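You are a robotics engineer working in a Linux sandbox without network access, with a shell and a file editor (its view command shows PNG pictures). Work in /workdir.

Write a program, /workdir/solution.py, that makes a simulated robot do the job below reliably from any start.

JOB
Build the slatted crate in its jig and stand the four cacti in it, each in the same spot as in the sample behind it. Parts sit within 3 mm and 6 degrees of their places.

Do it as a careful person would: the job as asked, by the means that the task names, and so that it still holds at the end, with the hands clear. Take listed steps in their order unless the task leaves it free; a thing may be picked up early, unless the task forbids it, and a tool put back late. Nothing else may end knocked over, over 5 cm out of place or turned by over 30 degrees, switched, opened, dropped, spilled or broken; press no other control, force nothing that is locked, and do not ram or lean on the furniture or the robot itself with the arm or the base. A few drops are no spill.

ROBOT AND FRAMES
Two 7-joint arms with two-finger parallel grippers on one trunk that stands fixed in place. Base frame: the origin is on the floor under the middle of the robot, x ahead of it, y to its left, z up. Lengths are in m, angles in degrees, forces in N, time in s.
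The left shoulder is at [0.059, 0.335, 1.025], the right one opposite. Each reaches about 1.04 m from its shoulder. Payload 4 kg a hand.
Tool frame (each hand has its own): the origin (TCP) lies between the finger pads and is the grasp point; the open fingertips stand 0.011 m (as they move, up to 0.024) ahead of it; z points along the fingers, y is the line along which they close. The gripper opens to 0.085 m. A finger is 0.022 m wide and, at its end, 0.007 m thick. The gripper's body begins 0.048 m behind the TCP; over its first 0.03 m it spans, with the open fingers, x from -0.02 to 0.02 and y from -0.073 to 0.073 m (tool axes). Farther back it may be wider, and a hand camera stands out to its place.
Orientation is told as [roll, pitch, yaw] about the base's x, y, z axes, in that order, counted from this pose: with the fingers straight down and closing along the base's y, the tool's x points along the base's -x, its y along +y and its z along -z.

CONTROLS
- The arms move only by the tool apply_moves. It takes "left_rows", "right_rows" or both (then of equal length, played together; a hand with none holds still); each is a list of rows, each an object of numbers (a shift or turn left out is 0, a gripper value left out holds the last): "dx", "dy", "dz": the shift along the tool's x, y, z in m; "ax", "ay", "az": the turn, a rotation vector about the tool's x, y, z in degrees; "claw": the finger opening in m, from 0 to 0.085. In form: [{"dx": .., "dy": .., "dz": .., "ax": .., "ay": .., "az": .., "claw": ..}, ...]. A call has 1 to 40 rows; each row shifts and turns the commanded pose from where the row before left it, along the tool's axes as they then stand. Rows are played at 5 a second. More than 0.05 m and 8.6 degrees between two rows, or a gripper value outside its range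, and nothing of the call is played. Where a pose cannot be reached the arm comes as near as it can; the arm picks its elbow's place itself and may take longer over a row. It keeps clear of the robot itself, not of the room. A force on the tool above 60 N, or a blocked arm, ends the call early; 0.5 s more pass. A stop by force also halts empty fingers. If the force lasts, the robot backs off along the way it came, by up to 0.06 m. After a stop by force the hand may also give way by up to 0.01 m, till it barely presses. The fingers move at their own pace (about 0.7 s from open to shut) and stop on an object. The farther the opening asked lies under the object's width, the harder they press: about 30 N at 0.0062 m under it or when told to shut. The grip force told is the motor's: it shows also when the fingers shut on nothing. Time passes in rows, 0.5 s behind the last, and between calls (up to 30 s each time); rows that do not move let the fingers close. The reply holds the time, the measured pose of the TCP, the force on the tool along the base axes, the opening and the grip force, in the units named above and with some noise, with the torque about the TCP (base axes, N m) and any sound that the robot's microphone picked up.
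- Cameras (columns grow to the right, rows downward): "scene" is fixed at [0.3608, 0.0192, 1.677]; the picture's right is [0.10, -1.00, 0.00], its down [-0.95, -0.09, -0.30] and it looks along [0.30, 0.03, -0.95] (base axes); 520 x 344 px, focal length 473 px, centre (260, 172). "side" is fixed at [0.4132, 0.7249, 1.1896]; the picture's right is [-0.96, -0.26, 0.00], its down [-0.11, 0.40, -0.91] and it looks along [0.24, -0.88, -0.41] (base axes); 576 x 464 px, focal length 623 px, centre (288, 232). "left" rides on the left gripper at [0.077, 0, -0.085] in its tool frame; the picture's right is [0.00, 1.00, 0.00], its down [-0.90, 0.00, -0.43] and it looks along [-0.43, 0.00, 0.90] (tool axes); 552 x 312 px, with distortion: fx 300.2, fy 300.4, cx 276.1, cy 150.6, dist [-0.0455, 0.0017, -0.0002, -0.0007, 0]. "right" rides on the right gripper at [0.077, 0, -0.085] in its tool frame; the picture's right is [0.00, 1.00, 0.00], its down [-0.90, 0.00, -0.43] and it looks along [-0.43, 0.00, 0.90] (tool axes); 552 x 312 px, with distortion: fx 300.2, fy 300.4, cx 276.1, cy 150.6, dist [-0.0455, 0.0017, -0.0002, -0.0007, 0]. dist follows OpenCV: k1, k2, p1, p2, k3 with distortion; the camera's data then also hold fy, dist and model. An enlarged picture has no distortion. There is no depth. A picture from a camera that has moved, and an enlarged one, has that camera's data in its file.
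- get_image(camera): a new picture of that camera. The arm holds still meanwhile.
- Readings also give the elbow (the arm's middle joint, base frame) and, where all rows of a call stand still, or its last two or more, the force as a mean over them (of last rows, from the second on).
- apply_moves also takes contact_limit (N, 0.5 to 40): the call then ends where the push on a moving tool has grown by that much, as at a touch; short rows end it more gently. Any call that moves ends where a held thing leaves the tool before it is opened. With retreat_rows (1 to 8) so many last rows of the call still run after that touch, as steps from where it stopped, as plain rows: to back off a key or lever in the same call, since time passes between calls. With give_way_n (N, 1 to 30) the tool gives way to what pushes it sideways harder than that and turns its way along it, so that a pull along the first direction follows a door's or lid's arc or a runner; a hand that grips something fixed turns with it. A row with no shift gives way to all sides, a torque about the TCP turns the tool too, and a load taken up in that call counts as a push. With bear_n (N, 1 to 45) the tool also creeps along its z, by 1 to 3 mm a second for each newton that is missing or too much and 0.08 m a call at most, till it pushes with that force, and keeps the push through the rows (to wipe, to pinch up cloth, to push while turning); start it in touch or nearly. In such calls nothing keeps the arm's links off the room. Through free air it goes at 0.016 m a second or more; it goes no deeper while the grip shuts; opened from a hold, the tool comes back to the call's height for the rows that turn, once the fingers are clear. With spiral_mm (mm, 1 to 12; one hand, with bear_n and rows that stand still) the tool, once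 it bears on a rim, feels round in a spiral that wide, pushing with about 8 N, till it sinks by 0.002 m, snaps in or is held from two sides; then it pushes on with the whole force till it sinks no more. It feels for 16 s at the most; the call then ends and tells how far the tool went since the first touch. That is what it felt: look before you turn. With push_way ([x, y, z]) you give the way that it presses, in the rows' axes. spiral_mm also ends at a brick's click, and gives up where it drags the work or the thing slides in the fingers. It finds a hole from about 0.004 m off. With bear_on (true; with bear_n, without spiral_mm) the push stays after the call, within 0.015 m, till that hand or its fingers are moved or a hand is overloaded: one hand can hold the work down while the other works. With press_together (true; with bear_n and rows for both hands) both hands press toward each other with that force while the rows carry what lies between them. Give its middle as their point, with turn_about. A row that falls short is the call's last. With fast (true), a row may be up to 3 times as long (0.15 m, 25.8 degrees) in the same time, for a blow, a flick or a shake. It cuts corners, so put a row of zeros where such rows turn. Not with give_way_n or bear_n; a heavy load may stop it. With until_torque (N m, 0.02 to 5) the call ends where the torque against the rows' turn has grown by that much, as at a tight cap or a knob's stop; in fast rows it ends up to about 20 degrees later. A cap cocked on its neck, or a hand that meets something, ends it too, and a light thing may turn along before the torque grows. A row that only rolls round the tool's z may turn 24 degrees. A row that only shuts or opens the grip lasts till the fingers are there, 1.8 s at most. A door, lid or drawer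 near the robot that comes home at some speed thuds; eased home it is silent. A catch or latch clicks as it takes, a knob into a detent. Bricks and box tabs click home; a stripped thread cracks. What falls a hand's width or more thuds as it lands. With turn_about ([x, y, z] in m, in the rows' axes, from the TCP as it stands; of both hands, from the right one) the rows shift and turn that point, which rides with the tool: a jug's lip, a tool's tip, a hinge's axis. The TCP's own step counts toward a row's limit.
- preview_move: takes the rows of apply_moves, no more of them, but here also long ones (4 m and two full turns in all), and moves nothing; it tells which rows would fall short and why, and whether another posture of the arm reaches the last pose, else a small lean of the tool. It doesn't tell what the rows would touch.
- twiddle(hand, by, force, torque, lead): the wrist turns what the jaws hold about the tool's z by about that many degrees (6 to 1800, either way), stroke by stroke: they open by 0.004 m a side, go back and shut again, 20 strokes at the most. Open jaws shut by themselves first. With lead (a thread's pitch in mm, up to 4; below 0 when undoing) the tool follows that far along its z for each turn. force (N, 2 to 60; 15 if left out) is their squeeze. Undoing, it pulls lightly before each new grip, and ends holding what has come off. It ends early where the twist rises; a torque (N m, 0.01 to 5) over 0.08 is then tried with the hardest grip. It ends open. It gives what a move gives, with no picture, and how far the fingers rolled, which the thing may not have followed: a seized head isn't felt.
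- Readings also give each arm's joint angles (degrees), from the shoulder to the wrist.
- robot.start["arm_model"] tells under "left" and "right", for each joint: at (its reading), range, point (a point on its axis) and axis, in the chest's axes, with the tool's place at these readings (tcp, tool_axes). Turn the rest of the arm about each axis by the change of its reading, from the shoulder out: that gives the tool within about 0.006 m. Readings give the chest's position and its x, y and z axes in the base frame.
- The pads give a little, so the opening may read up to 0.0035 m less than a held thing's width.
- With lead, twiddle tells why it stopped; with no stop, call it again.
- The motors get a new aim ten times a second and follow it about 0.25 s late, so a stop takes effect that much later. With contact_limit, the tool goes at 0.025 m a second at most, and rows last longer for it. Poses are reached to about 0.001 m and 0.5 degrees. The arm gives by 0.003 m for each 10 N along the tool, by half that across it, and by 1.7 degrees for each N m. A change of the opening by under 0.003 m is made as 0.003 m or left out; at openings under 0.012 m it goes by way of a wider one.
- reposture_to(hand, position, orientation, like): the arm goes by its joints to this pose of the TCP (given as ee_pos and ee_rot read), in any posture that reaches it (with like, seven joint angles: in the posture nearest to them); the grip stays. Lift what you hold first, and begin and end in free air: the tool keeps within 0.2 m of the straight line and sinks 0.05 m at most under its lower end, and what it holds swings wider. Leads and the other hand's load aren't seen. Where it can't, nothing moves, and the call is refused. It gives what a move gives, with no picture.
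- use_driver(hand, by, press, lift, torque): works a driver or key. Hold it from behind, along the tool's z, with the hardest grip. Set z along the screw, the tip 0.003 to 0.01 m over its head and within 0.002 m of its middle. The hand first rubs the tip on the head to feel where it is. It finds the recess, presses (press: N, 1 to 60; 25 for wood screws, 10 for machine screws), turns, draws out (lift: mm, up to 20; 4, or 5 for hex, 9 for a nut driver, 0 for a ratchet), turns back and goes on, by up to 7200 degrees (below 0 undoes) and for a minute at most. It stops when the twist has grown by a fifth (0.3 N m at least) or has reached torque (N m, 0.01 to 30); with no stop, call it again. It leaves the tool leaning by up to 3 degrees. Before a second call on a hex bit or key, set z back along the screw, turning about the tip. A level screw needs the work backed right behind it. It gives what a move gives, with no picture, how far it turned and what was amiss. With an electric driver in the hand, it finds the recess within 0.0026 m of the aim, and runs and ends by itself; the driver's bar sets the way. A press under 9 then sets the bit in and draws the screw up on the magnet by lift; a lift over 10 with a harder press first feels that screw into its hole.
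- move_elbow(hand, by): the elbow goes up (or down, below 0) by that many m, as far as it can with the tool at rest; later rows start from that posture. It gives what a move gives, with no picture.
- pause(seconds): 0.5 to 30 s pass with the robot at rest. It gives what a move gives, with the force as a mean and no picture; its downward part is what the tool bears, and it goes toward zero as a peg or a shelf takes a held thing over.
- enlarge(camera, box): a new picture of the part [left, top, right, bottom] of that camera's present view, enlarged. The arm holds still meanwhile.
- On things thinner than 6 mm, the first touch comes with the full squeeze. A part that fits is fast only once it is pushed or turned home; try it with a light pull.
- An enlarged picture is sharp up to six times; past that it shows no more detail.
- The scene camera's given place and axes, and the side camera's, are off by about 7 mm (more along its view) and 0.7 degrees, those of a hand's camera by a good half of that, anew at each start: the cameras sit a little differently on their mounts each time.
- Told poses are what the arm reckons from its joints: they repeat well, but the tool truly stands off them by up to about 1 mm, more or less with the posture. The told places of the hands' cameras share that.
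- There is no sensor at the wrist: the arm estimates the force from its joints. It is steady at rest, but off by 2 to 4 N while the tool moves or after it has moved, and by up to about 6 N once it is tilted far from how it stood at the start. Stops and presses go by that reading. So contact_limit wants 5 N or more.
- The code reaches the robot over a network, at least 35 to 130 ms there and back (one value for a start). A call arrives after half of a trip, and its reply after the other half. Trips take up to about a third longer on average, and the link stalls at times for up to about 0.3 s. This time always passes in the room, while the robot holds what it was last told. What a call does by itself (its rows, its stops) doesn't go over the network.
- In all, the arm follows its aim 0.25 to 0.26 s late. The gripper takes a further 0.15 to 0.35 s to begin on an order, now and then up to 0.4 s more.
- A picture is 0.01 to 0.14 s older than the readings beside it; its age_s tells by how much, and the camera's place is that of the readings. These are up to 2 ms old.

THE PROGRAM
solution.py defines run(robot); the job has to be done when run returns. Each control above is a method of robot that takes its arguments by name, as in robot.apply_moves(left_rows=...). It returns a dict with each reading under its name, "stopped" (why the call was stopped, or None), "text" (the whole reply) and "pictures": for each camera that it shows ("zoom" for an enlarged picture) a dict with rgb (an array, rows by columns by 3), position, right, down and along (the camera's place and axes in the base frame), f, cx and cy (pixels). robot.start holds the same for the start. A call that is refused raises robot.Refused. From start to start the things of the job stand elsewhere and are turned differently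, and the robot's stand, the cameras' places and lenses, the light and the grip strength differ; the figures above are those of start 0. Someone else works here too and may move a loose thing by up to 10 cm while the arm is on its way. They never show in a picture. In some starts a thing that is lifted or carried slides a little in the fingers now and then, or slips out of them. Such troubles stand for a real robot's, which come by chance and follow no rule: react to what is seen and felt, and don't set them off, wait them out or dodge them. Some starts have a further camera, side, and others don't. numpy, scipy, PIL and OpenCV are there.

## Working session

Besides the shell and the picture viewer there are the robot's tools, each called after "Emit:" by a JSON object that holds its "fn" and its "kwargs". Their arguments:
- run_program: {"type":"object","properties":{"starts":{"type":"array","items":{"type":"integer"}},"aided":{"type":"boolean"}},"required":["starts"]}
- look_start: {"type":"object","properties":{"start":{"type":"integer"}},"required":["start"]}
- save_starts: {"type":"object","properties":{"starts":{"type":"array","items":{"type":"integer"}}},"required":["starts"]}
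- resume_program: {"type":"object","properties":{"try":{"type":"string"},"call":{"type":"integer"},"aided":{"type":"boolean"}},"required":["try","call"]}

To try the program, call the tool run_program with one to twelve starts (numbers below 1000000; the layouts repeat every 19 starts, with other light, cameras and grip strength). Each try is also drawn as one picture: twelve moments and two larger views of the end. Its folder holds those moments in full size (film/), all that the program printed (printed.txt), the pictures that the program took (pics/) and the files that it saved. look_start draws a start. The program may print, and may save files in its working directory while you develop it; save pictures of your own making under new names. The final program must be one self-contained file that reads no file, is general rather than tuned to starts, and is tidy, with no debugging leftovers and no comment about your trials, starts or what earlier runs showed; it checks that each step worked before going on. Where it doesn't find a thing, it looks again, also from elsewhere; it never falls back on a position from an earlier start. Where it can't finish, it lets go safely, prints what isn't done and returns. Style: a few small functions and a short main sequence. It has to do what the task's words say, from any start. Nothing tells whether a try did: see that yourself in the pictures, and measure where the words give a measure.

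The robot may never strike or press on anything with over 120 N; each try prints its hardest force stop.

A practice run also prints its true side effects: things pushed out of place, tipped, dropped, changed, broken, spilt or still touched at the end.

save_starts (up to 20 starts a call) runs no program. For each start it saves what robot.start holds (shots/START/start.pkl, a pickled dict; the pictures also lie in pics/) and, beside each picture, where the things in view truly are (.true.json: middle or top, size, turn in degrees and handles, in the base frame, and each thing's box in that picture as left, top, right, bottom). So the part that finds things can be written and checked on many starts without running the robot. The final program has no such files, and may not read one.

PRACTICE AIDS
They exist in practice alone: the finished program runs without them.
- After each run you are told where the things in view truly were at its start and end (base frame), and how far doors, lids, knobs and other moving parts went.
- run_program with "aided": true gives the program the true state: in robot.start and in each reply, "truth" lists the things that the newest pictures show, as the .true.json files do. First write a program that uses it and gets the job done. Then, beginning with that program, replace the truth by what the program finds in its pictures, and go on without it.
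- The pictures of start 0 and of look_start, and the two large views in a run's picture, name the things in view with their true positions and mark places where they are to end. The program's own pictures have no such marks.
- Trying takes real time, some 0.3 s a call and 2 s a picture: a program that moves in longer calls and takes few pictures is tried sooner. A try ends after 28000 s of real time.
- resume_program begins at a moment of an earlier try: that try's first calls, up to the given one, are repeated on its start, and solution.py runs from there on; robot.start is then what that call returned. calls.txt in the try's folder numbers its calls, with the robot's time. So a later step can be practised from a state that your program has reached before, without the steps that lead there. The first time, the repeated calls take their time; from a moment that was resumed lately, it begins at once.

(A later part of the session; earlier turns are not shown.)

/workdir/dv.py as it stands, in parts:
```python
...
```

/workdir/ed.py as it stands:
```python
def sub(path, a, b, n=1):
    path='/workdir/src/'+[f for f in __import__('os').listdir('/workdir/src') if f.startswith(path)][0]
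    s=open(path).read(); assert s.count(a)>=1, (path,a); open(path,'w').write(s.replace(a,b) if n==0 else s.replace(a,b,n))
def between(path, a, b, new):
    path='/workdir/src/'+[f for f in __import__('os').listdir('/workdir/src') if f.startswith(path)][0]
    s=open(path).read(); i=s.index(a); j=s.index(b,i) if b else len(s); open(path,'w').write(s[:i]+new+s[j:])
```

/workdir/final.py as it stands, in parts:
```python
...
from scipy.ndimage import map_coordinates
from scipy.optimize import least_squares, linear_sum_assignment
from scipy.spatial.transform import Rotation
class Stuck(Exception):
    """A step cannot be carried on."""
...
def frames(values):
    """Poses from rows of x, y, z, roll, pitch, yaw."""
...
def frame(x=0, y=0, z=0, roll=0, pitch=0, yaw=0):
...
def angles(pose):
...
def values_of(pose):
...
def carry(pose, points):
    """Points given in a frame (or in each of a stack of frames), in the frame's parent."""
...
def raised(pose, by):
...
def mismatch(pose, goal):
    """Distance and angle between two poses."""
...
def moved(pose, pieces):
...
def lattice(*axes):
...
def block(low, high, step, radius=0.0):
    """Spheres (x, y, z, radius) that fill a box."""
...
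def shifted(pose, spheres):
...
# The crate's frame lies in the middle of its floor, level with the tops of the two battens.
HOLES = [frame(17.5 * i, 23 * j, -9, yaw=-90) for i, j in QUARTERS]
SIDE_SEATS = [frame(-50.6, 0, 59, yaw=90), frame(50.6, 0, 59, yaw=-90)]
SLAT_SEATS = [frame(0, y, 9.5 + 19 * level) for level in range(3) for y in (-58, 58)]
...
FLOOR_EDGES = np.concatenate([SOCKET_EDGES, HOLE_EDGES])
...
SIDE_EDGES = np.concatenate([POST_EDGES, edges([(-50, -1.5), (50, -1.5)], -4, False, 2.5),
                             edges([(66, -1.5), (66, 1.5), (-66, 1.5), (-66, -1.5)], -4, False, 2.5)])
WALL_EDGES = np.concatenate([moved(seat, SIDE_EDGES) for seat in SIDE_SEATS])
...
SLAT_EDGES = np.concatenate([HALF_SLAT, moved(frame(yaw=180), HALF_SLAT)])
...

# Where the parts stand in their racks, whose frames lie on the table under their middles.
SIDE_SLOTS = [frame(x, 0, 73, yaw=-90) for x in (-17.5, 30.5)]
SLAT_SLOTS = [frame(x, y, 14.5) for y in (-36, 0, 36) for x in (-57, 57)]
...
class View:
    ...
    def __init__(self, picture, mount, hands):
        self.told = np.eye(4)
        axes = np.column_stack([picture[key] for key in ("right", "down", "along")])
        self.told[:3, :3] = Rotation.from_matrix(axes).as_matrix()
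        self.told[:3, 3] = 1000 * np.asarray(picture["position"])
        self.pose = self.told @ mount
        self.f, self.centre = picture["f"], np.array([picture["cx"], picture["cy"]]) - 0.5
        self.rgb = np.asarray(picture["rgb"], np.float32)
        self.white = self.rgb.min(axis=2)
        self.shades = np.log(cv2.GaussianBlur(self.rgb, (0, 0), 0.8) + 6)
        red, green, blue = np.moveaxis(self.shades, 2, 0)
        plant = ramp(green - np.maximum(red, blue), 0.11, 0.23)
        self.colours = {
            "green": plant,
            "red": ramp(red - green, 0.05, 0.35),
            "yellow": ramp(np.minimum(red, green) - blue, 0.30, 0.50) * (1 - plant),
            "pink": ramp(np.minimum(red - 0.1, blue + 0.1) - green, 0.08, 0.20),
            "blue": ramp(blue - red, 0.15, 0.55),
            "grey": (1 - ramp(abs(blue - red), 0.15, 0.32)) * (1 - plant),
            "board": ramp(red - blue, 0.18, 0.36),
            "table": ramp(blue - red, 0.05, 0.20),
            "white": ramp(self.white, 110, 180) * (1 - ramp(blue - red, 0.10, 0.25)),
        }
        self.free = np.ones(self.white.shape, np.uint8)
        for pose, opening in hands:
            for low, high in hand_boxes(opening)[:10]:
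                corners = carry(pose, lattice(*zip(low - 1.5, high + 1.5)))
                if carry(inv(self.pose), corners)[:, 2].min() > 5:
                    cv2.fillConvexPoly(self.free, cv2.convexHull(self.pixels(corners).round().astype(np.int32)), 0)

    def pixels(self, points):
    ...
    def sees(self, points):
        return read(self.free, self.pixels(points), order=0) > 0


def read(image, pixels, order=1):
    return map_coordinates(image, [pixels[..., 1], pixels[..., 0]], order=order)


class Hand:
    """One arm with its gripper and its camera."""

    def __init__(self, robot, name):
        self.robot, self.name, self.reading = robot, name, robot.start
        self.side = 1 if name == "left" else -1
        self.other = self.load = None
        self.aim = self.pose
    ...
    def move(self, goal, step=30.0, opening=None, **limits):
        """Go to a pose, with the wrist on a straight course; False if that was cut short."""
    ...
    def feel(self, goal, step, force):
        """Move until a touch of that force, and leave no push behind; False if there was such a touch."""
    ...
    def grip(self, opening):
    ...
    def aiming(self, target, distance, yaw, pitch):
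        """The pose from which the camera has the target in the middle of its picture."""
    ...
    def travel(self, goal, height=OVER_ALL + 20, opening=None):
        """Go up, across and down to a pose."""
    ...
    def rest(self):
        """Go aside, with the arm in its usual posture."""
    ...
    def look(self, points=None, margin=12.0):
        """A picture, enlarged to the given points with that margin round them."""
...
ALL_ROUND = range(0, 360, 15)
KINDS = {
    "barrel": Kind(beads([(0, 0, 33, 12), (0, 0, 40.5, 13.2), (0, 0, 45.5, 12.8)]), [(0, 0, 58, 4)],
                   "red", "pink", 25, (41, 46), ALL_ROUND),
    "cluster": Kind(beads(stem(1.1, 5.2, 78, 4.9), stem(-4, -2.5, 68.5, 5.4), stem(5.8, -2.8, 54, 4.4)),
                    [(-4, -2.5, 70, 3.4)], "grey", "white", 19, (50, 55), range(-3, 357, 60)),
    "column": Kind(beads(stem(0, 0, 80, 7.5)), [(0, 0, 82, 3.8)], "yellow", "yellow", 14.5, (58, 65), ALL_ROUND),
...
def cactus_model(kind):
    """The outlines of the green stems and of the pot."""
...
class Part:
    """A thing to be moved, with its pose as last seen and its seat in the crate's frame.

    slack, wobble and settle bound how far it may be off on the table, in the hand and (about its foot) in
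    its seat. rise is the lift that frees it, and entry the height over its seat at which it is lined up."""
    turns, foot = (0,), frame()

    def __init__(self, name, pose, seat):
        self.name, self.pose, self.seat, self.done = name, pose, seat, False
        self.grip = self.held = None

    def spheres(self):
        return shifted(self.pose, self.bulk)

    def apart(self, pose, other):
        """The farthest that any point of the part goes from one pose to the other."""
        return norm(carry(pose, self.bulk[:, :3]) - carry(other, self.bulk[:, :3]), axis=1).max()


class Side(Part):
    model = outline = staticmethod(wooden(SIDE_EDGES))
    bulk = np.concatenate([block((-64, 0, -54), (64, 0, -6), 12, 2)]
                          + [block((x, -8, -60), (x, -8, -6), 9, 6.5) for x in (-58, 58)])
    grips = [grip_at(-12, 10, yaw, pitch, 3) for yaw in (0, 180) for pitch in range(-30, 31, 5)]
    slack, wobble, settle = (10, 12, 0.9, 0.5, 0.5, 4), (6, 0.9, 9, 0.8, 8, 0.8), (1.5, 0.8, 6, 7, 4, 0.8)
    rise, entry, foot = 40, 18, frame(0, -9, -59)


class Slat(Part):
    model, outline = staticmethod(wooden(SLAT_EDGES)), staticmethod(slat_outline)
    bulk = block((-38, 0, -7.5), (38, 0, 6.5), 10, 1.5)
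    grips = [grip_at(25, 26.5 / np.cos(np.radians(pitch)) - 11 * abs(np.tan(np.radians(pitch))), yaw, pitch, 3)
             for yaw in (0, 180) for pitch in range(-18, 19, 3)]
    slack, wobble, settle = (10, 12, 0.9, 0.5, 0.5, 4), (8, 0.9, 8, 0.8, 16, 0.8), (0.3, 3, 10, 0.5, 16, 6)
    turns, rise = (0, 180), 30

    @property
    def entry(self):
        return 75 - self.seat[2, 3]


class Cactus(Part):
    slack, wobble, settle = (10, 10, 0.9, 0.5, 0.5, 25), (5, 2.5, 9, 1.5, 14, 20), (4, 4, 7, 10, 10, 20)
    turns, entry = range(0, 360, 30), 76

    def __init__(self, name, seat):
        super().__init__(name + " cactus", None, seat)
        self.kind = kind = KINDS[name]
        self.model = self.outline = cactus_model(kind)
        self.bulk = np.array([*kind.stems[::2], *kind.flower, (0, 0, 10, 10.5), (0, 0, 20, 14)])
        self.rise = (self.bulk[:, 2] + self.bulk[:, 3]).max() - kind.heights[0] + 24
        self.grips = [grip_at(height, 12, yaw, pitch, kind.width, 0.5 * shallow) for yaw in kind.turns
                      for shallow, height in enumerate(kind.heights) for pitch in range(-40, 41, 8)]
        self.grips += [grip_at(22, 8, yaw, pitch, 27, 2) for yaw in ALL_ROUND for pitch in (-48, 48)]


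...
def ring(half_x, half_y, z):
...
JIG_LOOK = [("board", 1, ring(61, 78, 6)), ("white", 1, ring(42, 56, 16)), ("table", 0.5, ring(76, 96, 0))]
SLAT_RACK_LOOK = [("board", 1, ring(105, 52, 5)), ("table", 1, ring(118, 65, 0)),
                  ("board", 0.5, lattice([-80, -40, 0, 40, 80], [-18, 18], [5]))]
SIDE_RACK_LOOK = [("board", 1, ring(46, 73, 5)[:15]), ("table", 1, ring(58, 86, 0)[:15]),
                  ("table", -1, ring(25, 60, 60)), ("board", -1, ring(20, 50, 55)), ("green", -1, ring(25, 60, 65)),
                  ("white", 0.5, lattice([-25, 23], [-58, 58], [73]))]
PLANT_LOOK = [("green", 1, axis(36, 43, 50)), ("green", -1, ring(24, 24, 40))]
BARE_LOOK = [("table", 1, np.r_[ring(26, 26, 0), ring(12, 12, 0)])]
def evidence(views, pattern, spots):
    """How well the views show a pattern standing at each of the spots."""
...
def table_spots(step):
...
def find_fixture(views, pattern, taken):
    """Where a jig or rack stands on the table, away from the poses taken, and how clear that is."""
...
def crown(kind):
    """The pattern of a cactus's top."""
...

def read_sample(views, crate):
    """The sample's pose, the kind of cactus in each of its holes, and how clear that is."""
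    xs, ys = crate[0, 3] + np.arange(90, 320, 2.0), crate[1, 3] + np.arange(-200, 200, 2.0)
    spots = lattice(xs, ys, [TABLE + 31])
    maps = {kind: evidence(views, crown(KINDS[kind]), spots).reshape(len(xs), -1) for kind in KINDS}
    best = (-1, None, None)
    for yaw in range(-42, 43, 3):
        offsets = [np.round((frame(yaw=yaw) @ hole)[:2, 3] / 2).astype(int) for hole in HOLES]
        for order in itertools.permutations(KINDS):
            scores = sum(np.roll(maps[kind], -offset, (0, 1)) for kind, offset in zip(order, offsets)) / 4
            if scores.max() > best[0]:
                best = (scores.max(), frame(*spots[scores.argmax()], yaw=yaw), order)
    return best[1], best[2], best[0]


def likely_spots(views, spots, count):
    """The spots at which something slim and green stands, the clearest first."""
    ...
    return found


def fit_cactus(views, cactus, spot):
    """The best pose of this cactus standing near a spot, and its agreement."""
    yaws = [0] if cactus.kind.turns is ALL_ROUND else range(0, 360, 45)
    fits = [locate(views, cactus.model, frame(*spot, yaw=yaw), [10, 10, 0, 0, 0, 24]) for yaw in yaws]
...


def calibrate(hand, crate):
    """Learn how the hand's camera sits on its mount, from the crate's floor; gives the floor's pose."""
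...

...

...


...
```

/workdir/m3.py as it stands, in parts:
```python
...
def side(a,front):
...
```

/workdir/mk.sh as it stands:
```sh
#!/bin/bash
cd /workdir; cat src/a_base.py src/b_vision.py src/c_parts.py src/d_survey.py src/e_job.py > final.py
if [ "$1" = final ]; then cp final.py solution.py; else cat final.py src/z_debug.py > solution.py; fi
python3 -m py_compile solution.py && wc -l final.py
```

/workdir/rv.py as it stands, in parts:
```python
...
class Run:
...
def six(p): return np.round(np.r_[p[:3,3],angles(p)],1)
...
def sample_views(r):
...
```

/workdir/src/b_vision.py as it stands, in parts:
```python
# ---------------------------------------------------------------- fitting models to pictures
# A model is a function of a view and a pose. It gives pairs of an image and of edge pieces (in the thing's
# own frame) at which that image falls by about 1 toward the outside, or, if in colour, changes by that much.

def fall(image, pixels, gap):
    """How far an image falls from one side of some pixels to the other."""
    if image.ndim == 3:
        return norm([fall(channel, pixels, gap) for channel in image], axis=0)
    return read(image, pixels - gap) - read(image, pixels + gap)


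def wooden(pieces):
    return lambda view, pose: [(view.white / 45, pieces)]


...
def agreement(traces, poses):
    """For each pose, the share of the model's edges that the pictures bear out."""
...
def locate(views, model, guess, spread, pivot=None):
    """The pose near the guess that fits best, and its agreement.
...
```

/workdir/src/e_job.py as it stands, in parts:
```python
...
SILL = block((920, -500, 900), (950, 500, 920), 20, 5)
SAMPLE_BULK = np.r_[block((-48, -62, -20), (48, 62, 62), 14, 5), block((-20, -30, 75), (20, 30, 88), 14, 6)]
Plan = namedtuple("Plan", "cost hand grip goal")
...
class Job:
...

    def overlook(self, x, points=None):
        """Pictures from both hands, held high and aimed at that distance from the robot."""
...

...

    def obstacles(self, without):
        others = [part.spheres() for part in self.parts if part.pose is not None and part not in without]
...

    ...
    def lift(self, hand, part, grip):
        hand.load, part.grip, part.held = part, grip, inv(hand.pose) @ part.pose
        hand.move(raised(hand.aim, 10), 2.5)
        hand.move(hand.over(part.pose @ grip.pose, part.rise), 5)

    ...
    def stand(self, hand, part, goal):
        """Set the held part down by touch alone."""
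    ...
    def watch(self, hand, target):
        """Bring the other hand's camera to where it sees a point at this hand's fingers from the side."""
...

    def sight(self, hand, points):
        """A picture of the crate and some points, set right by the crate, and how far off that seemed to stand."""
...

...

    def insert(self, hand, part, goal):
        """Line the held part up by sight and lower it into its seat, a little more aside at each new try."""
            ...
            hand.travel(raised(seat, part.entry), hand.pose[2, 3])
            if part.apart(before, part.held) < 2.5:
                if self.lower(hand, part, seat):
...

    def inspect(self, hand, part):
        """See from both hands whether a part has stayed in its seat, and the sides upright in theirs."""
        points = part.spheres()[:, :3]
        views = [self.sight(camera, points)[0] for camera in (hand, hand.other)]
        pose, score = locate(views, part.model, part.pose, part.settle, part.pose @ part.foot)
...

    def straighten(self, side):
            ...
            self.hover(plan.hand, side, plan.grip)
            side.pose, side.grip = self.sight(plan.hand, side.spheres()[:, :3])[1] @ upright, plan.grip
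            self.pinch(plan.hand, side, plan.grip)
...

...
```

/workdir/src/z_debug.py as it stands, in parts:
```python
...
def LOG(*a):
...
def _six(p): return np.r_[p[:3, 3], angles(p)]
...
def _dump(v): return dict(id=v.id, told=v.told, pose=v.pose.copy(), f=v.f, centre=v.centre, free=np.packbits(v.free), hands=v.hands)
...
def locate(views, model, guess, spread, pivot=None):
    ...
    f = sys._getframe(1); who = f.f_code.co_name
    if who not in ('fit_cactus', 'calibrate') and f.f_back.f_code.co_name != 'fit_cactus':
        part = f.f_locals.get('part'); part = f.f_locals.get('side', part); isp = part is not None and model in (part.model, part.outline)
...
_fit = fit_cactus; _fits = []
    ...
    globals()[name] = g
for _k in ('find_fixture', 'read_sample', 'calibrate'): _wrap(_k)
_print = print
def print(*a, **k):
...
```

```bash
cd /workdir; python3 - <<'E'
from ed import *
# back to plain (single-channel) falls
between('b','# A model is a function','def wooden','''# A model is a function of a view and a pose. It gives pairs of an image and of edge pieces
# (in the thing's own frame) at which that image falls by about 1 toward the outside.

def fall(image, pixels, gap):
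    return read(image, pixels - gap) - read(image, pixels + gap)


''')
sub('a','''        return read(self.free, self.pixels(points), order=0) > 0
''','''        return read(self.free, self.pixels(points), order=0) > 0

    def clear_of(self, bodies, points):
        """Which points lie, in the picture, outside the outlines of some bodies made of spheres."""
        free = np.ones_like(self.free)
        for spheres in bodies:
            corners = spheres[:, None, :3] + (spheres[:, None, 3:] + 1) * np.r_[np.eye(3), -np.eye(3)]
            blot(free, self.pixels(corners.reshape(-1, 3)))
        return read(free, self.pixels(points), order=0) > 0


def blot(image, pixels):
    cv2.fillConvexPoly(image, cv2.convexHull(pixels.round().astype(np.int32)), 0)
''')
sub('a','cv2.fillConvexPoly(self.free, cv2.convexHull(self.pixels(corners).round().astype(np.int32)), 0)','blot(self.free, self.pixels(corners))')
sub('a','''# Where the parts stand in their racks''','''TOP_EDGES = np.concatenate([WALL_EDGES] + [moved(seat, SLAT_EDGES) for seat in SLAT_SEATS[-2:]])

# Where the parts stand in their racks''')
sub('c','(6, 0.9, 9, 0.8, 8, 0.8)','(6, 0.9, 9, 0, 6, 0)')
sub('c','(8, 0.9, 8, 0.8, 16, 0.8)','(6, 0.9, 8, 0, 6, 0)')
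sub('c','(5, 2.5, 9, 1.5, 14, 20)','(5, 2.5, 9, 1.5, 6, 20)')
sub('c','rise, entry, foot = 40, 18,','rise, entry, foot = 40, 28,')
sub('c','turns, foot = (0,), frame()','turns, foot, leeway = (0,), frame(), 3')
sub('c','turns, rise = (0, 180), 30','turns, rise, leeway = (0, 180), 30, 6')
sub('c','''its seat. rise is the lift that frees it, and entry the height over its seat at which it is lined up."""''','''its seat. rise is the lift that frees it, entry the height over its seat at which it is lined up, and
    leeway how far above its seat it may be let go."""''')
between('d','def read_sample','def likely_spots','''def find_sample(views, crate):
    """Roughly where the sample stands behind the jig."""
    spots = crate[:3, 3] + lattice(np.arange(100, 320, 3), np.arange(-200, 200, 3), [22])
    best = (-np.inf, None)
    for yaw in range(-42, 43, 6):
        pattern = [(colour, weight, carry(frame(yaw=yaw), points)) for colour, weight, points in SAMPLE_LOOK]
        scores = evidence(views, pattern, spots)
        if scores.max() > best[0]:
            best = (scores.max(), frame(*spots[scores.argmax()], yaw=yaw))
    return best[1]


def best_order(scores):
    """The kinds, hole by hole, that suit a table of scores best, and their lead over the next best order."""
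    totals = {order: sum(row[kind] for row, kind in zip(scores, order)) for order in itertools.permutations(KINDS)}
    first, second = sorted(totals, key=totals.get, reverse=True)[:2]
    return first, totals[first] - totals[second]


''')
sub('d','''PLANT_LOOK =''','''SAMPLE_LOOK = [("green", 1, lattice([-17.5, 17.5], [-23, 23], [46, 54, 62])), ("green", -1, ring(50, 58, 50)),
               ("table", -1, ring(50, 58, 50)), ("white", 0.5, lattice([-42, 42], [-58, 58], [59]))]
PLANT_LOOK =''')
sub('e','SAMPLE_BULK = np.r_[block((-48, -62, -20), (48, 62, 62), 14, 5), block((-20, -30, 75), (20, 30, 88), 14, 6)]','SAMPLE_BULK = np.r_[block((-48, -62, -29), (48, 62, 53), 14, 5), block((-20, -30, 66), (20, 30, 79), 14, 6)]')
between('e','    def overlook(self','    def obstacles','''    def overlook(self, x, y, points=None):
        """Pictures from both hands, held high on either side of a place on the table."""
        share, y = np.clip((x - 640) / 220, -0.7, 1.2), np.clip(y, -260, 260)
        leftward = y + 160 > self.hands[0].pose[1, 3]
        for hand in self.hands[::1 if leftward else -1]:
            target = (640 + 220 * share, y + 160 * hand.side, 750)
            hand.travel(hand.aiming(target, 470 + 50 * share, 0, 4 - 18 * share), opening=6)
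        return [hand.look(points) for hand in self.hands]

    def find_crate(self):
        """Find the jig, and set the cameras right by the floor that lies in it."""
        for x, y in ((660, -50), (760, 50), (560, 0)):
            jig, score = find_fixture(self.overlook(x, y), JIG_LOOK, [])
            if score > 0.5:
                floors = [calibrate(hand, raised(jig, 18)) for hand in self.hands]
                self.hands[1].rest()
                return frames(np.mean([values_of(floor) for floor in floors], axis=0))
        raise Stuck("the jig was not found")

    def find_rack(self, name, pattern, pieces, slots):
        """The poses of the parts that stand in a rack."""
        pieces = np.concatenate([moved(slot, pieces) for slot in slots])
        for x, y in ((660, -50), (760, -150), (760, 100), (560, 0)):
            rack, likeness = find_fixture(self.overlook(x, self.crate[1, 3] + y), pattern, [self.crate])
            views = self.overlook(*rack[:2, 3], carry(rack, pieces[:, 0]))
            rack, score = locate(views, wooden(pieces), rack, (14, 14, 0, 0, 0, 8))
            if likeness + score > 0.85:
                return [rack @ slot for slot in slots]
        raise Stuck(f"the {name} were not found")

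    def read_sample(self):
        """Find the sample; gives a cactus for each hole, to be stood and turned as there."""
        scores = [dict.fromkeys(KINDS, 0.0) for _ in HOLES]
        for aside in (0, -70, 70, -130):
            rough = find_sample(self.overlook(880, self.crate[1, 3] + aside), self.crate)
            views = self.overlook(rough[0, 3], rough[1, 3] + aside, carry(rough, TOP_EDGES[:, 0]))
            self.sample, score = locate(views, wooden(TOP_EDGES), rough, (14, 14, 3, 0, 0, 8))
            if score < 0.35:
                continue
            fits = [{name: fit_cactus(views, kind, (self.sample @ hole)[:3, 3], 3) for name, kind in KINDS.items()}
                    for hole in HOLES]
            for row, fit in zip(scores, fits):
                row.update({name: row[name] + fit[name][1] for name in KINDS})
            order, lead = best_order(scores)
            if lead > 0.25:
                turns = [angles(inv(self.sample) @ fit[name][0])[2] for name, fit in zip(order, fits)]
                return [Cactus(name, hole @ frame(yaw=turn)) for name, hole, turn in zip(order, HOLES, turns)]
        raise Stuck("the sample cannot be read")

    def survey(self):
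        """Find the crate's floor, read the sample and find every part."""
        self.crate = self.find_crate()
        slats = self.find_rack("end slats", SLAT_RACK_LOOK, SLAT_EDGES, SLAT_SLOTS)
        sides = self.find_rack("sides", SIDE_RACK_LOOK, SIDE_EDGES, SIDE_SLOTS)
        self.parts = [Side("side", *poses) for poses in zip(sides, SIDE_SEATS)]
        self.parts += [Slat("end slat", *poses) for poses in zip(slats, SLAT_SEATS)]
        self.parts += sorted(self.read_sample(), key=lambda cactus: cactus.kind.stems[:, 2].max())
        self.find_cacti()

    def loose_cacti(self):
        return [part for part in self.parts if isinstance(part, Cactus) and not part.done]

    def find_cacti(self):
        """Look over the whole table for the cacti that are not yet in the crate."""
        self.views = self.overlook(860, self.crate[1, 3] - 50) + self.overlook(640, self.crate[1, 3] - 50)
        spots, cacti = table_spots(3), self.loose_cacti()
        for box in (self.sample, self.crate):
            spots = spots[(np.abs(carry(inv(box), spots)[:, :2]) > [58, 72]).any(axis=1)]
        for cactus in cacti:
            cactus.pose = None
        for spot in likely_spots(self.views, spots, len(cacti) + 4):
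            missing = [cactus for cactus in cacti if cactus.pose is None]
            if missing:
                views = self.overlook(*spot[:2], spot + lattice([-8, 8], [-8, 8], [0, 95]))
                fits = [(*fit_cactus(views, cactus.kind, spot, 10), cactus) for cactus in missing]
                pose, score, cactus = max(fits, key=lambda fit: fit[1])
                cactus.pose = pose if score > 0.47 else None

''')
between('d','def fit_cactus','def calibrate','''def fit_cactus(views, kind, spot, within):
    """The best pose of this kind of cactus standing near a spot, and its agreement."""
    yaws, model = [0] if kind.turns is ALL_ROUND else range(0, 360, 45), cactus_model(kind)
    fits = [locate(views, model, frame(*spot, yaw=yaw), [within, within, 0, 0, 0, 24]) for yaw in yaws]
    pose, score = max(fits, key=lambda fit: fit[1])
    colours = [(colour, weight, carry(pose, points) - pose[:3, 3]) for colour, weight, points in crown(kind)]
    colours.append((kind.pot, 1, lattice([-11], [-5, 0, 5], [10, 19])))
    return pose, (score + evidence(views, colours, pose[None, :3, 3])[0]) / 2


''')
sub('a','HOLES = [frame(17.5 * i, 23 * j, -9, yaw=-90) for','HOLES = [frame(17.5 * i, 23 * j, -9) for')
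sub('a','from scipy.optimize import least_squares, linear_sum_assignment','from scipy.optimize import least_squares')
sub('e','''        hand.load, part.grip, part.held = part, grip, inv(hand.pose) @ part.pose
''','''        hand.load, part.grip = part, grip
        part.held = frames(values_of(inv(hand.pose) @ part.pose @ grip.pose) * [1, 0, 1, 0, 1, 0]) @ inv(grip.pose)
''')
between('e','    def sight(self','    def insert(self','''    def sight(self, hand, spheres):
        """A picture of the crate and a part, set right by the crate, and how far off that seemed to stand."""
        view = hand.look(np.r_[spheres[:, :3], carry(self.crate, lattice([-48, 48], [-62, 62], [0, 59]))], 10)
        bodies = [spheres] + [part.spheres() for part in self.parts if part.done]
        marks = FLOOR_EDGES[view.clear_of(bodies, carry(self.crate, FLOOR_EDGES[:, 0]))]
        if all(side.done for side in self.parts[:2]):
            marks = np.r_[marks, WALL_EDGES[view.clear_of([spheres], carry(self.crate, WALL_EDGES[:, 0]))]]
        offset = locate([view], wooden(marks), self.crate, (4, 4, 0.1, 0.1, 0.1, 1.5))[0] @ inv(self.crate)
        view.pose = inv(offset) @ view.pose
        return view, offset

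    def measure(self, hand, part):
        """See from both hands how the part lies in one; gives how far the crate seems to stand off from it."""
        spheres = shifted(hand.pose @ part.held, part.bulk)
        self.watch(hand, spheres[:, :3].mean(axis=0) - [0, 0, 10])
        (own, offset), (other, _) = self.sight(hand, spheres), self.sight(hand.other, spheres)
        holder = inv(offset) @ hand.pose
        pivot = frame(*carry(holder, [(0, 0, 10)])[0], yaw=angles(holder)[2])
        guesses = [pivot @ frame(pitch=turn) @ inv(pivot) @ holder @ part.held for turn in (0, -10, 10)]
        fits = [locate([own, other], part.outline, guess, part.wobble, pivot) for guess in guesses]
        pose, score = max(fits, key=lambda fit: fit[1] - 0.005 * mismatch(fit[0], guesses[0])[1])
        if score < 0.25:
            raise Stuck("it cannot be seen in the hand")
        part.held = inv(holder) @ pose
        return offset

    def lower(self, hand, part, seat):
        """Lower the hand by touch toward the pose that seats its part; True if it gets there."""
        if isinstance(part, Slat):
            # An end that catches on a post turns the slat in the fingers, too lightly to be felt: dip it first.
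            before, free = part.held, hand.feel(raised(seat, part.entry - 14), 3, 7)
            hand.move(raised(seat, part.entry), 4)
            self.measure(hand, part)
            if not free or part.apart(before, part.held) > 4:
                return False
        if hand.feel(raised(seat, 3), 4, 7):
            hand.feel(raised(seat, -6), 1.5, 7)
        return hand.pose[2, 3] - seat[2, 3] < part.leeway

''')
sub('e','''        points = part.spheres()[:, :3]
        views = [self.sight(camera, points)[0] for''','''        views = [self.sight(camera, part.spheres())[0] for''')
sub('e','self.sight(plan.hand, side.spheres()[:, :3])','self.sight(plan.hand, side.spheres())')
sub('e','if part.apart(before, part.held) < 2.5:','if part.apart(before, part.held) < 4:')
sub('z','''def fit_cactus(views, cactus, spot):
    r = _fit(views, cactus, spot); r[1] > 0.33 and LOG('  fit', [v.id for v in views], spot[:2], cactus.name[:7], _six(r[0])[[0, 1, 5]], '%.2f' % r[1])
    _fits.append(dict(views=[_dump(v) for v in views], spot=spot, name=cactus.name, truth=_truth.get('now'))); return r''','''def fit_cactus(views, kind, spot, w):
    name = [k for k in KINDS if KINDS[k] is kind][0]
    r = _fit(views, kind, spot, w); r[1] > 0.4 and LOG('  fit', [v.id for v in views], spot[:2], name, _six(r[0])[[0, 1, 5]], '%.2f' % r[1])
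    _fits.append(dict(views=[_dump(v) for v in views], spot=spot, name=name, truth=_truth.get('now'))); return r''')
sub('z',"('find_fixture', 'read_sample', 'calibrate')","('find_fixture', 'find_sample', 'best_order', 'calibrate')")
sub('z',"if who not in ('fit_cactus', 'calibrate') and","""if who == '<listcomp>' and f.f_back.f_code.co_name != 'fit_cactus': f = f.f_back; who = f.f_code.co_name
    if who not in ('fit_cactus', 'calibrate') and""")
E
python3 --version; ./mk.sh; cat > t30.py <<'E'
from rv import *
import time,re,pickle
for n in sys.argv[1:]:
    r=Run(n); vs=sample_views(r)
    l=[l for l in open(r.d+'/log.txt') if 'read_sample' in l][0]; a=[float(x) for x in re.search(r'\[(.*?)\]',l).group(1).split()]
    crate=[R for R in r.rec if R['spread'][0] in(3.5,4)][0]['guess']; t=time.time()
    p=find_sample(vs,crate); q,s=locate(vs,wooden(TOP_EDGES),p,(14,14,3,0,0,8)); print(n,a,six(p),six(q),'%.2f %.1fs'%(s,time.time()-t))
E
python3 t30.py 019:3 019:14 019:8 018:7 015:16 015:3 015:7 015:14
```

```text
Python 3.13.15
1112 final.py
019:3 [866.3, 85.0, 761.0, 0.0, 0.0, -21.0] [859.3  80.  770.    0.    0.  -24. ] [863.8  82.3 769.3  -0.    0.  -22.1] 0.65 1.7s
019:14 [884.3, -93.7, 761.0, 0.0, 0.0, -18.0] [880.3 -93.7 770.    0.    0.  -12. ] [881.2 -93.2 772.1  -0.    0.  -15.9] 0.49 1.8s
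019:8 [876.7, 132.1, 761.0, 0.0, 0.0, -9.0] [871.7 128.1 769.9   0.    0.  -12. ] [875.3 128.5 770.5  -0.   -0.  -11.4] 0.53 1.7s
018:7 [884.5, -75.2, 761.0, 0.0, 0.0, 3.0] [880.5 -74.2 769.9   0.    0.    0. ] [880.9 -74.5 769.2  -0.    0.    1.3] 0.63 1.6s
015:16 [831.9, 107.9, 761.0, 0.0, 0.0, 6.0] [828.9 105.9 769.9   0.    0.    6. ] [832.6 105.9 767.1   0.   -0.    4.6] 0.81 1.6s
015:3 [868.5, 83.0, 761.0, 0.0, 0.0, -21.0] [862.5  80.  769.9   0.    0.  -24. ] [865.7  83.  769.1  -0.    0.  -21.9] 0.68 1.6s
015:7 [884.5, -75.2, 761.0, 0.0, 0.0, 3.0] [880.5 -74.2 769.9   0.    0.    0. ] [880.3 -74.  770.1  -0.    0.    1.5] 0.64 1.6s
015:14 [886.4, -91.7, 761.0, 0.0, 0.0, -18.0] [883.4 -93.7 770.    0.    0.  -12. ] [883.8 -92.5 769.7   0.    0.  -15.4] 0.69 1.6s
```

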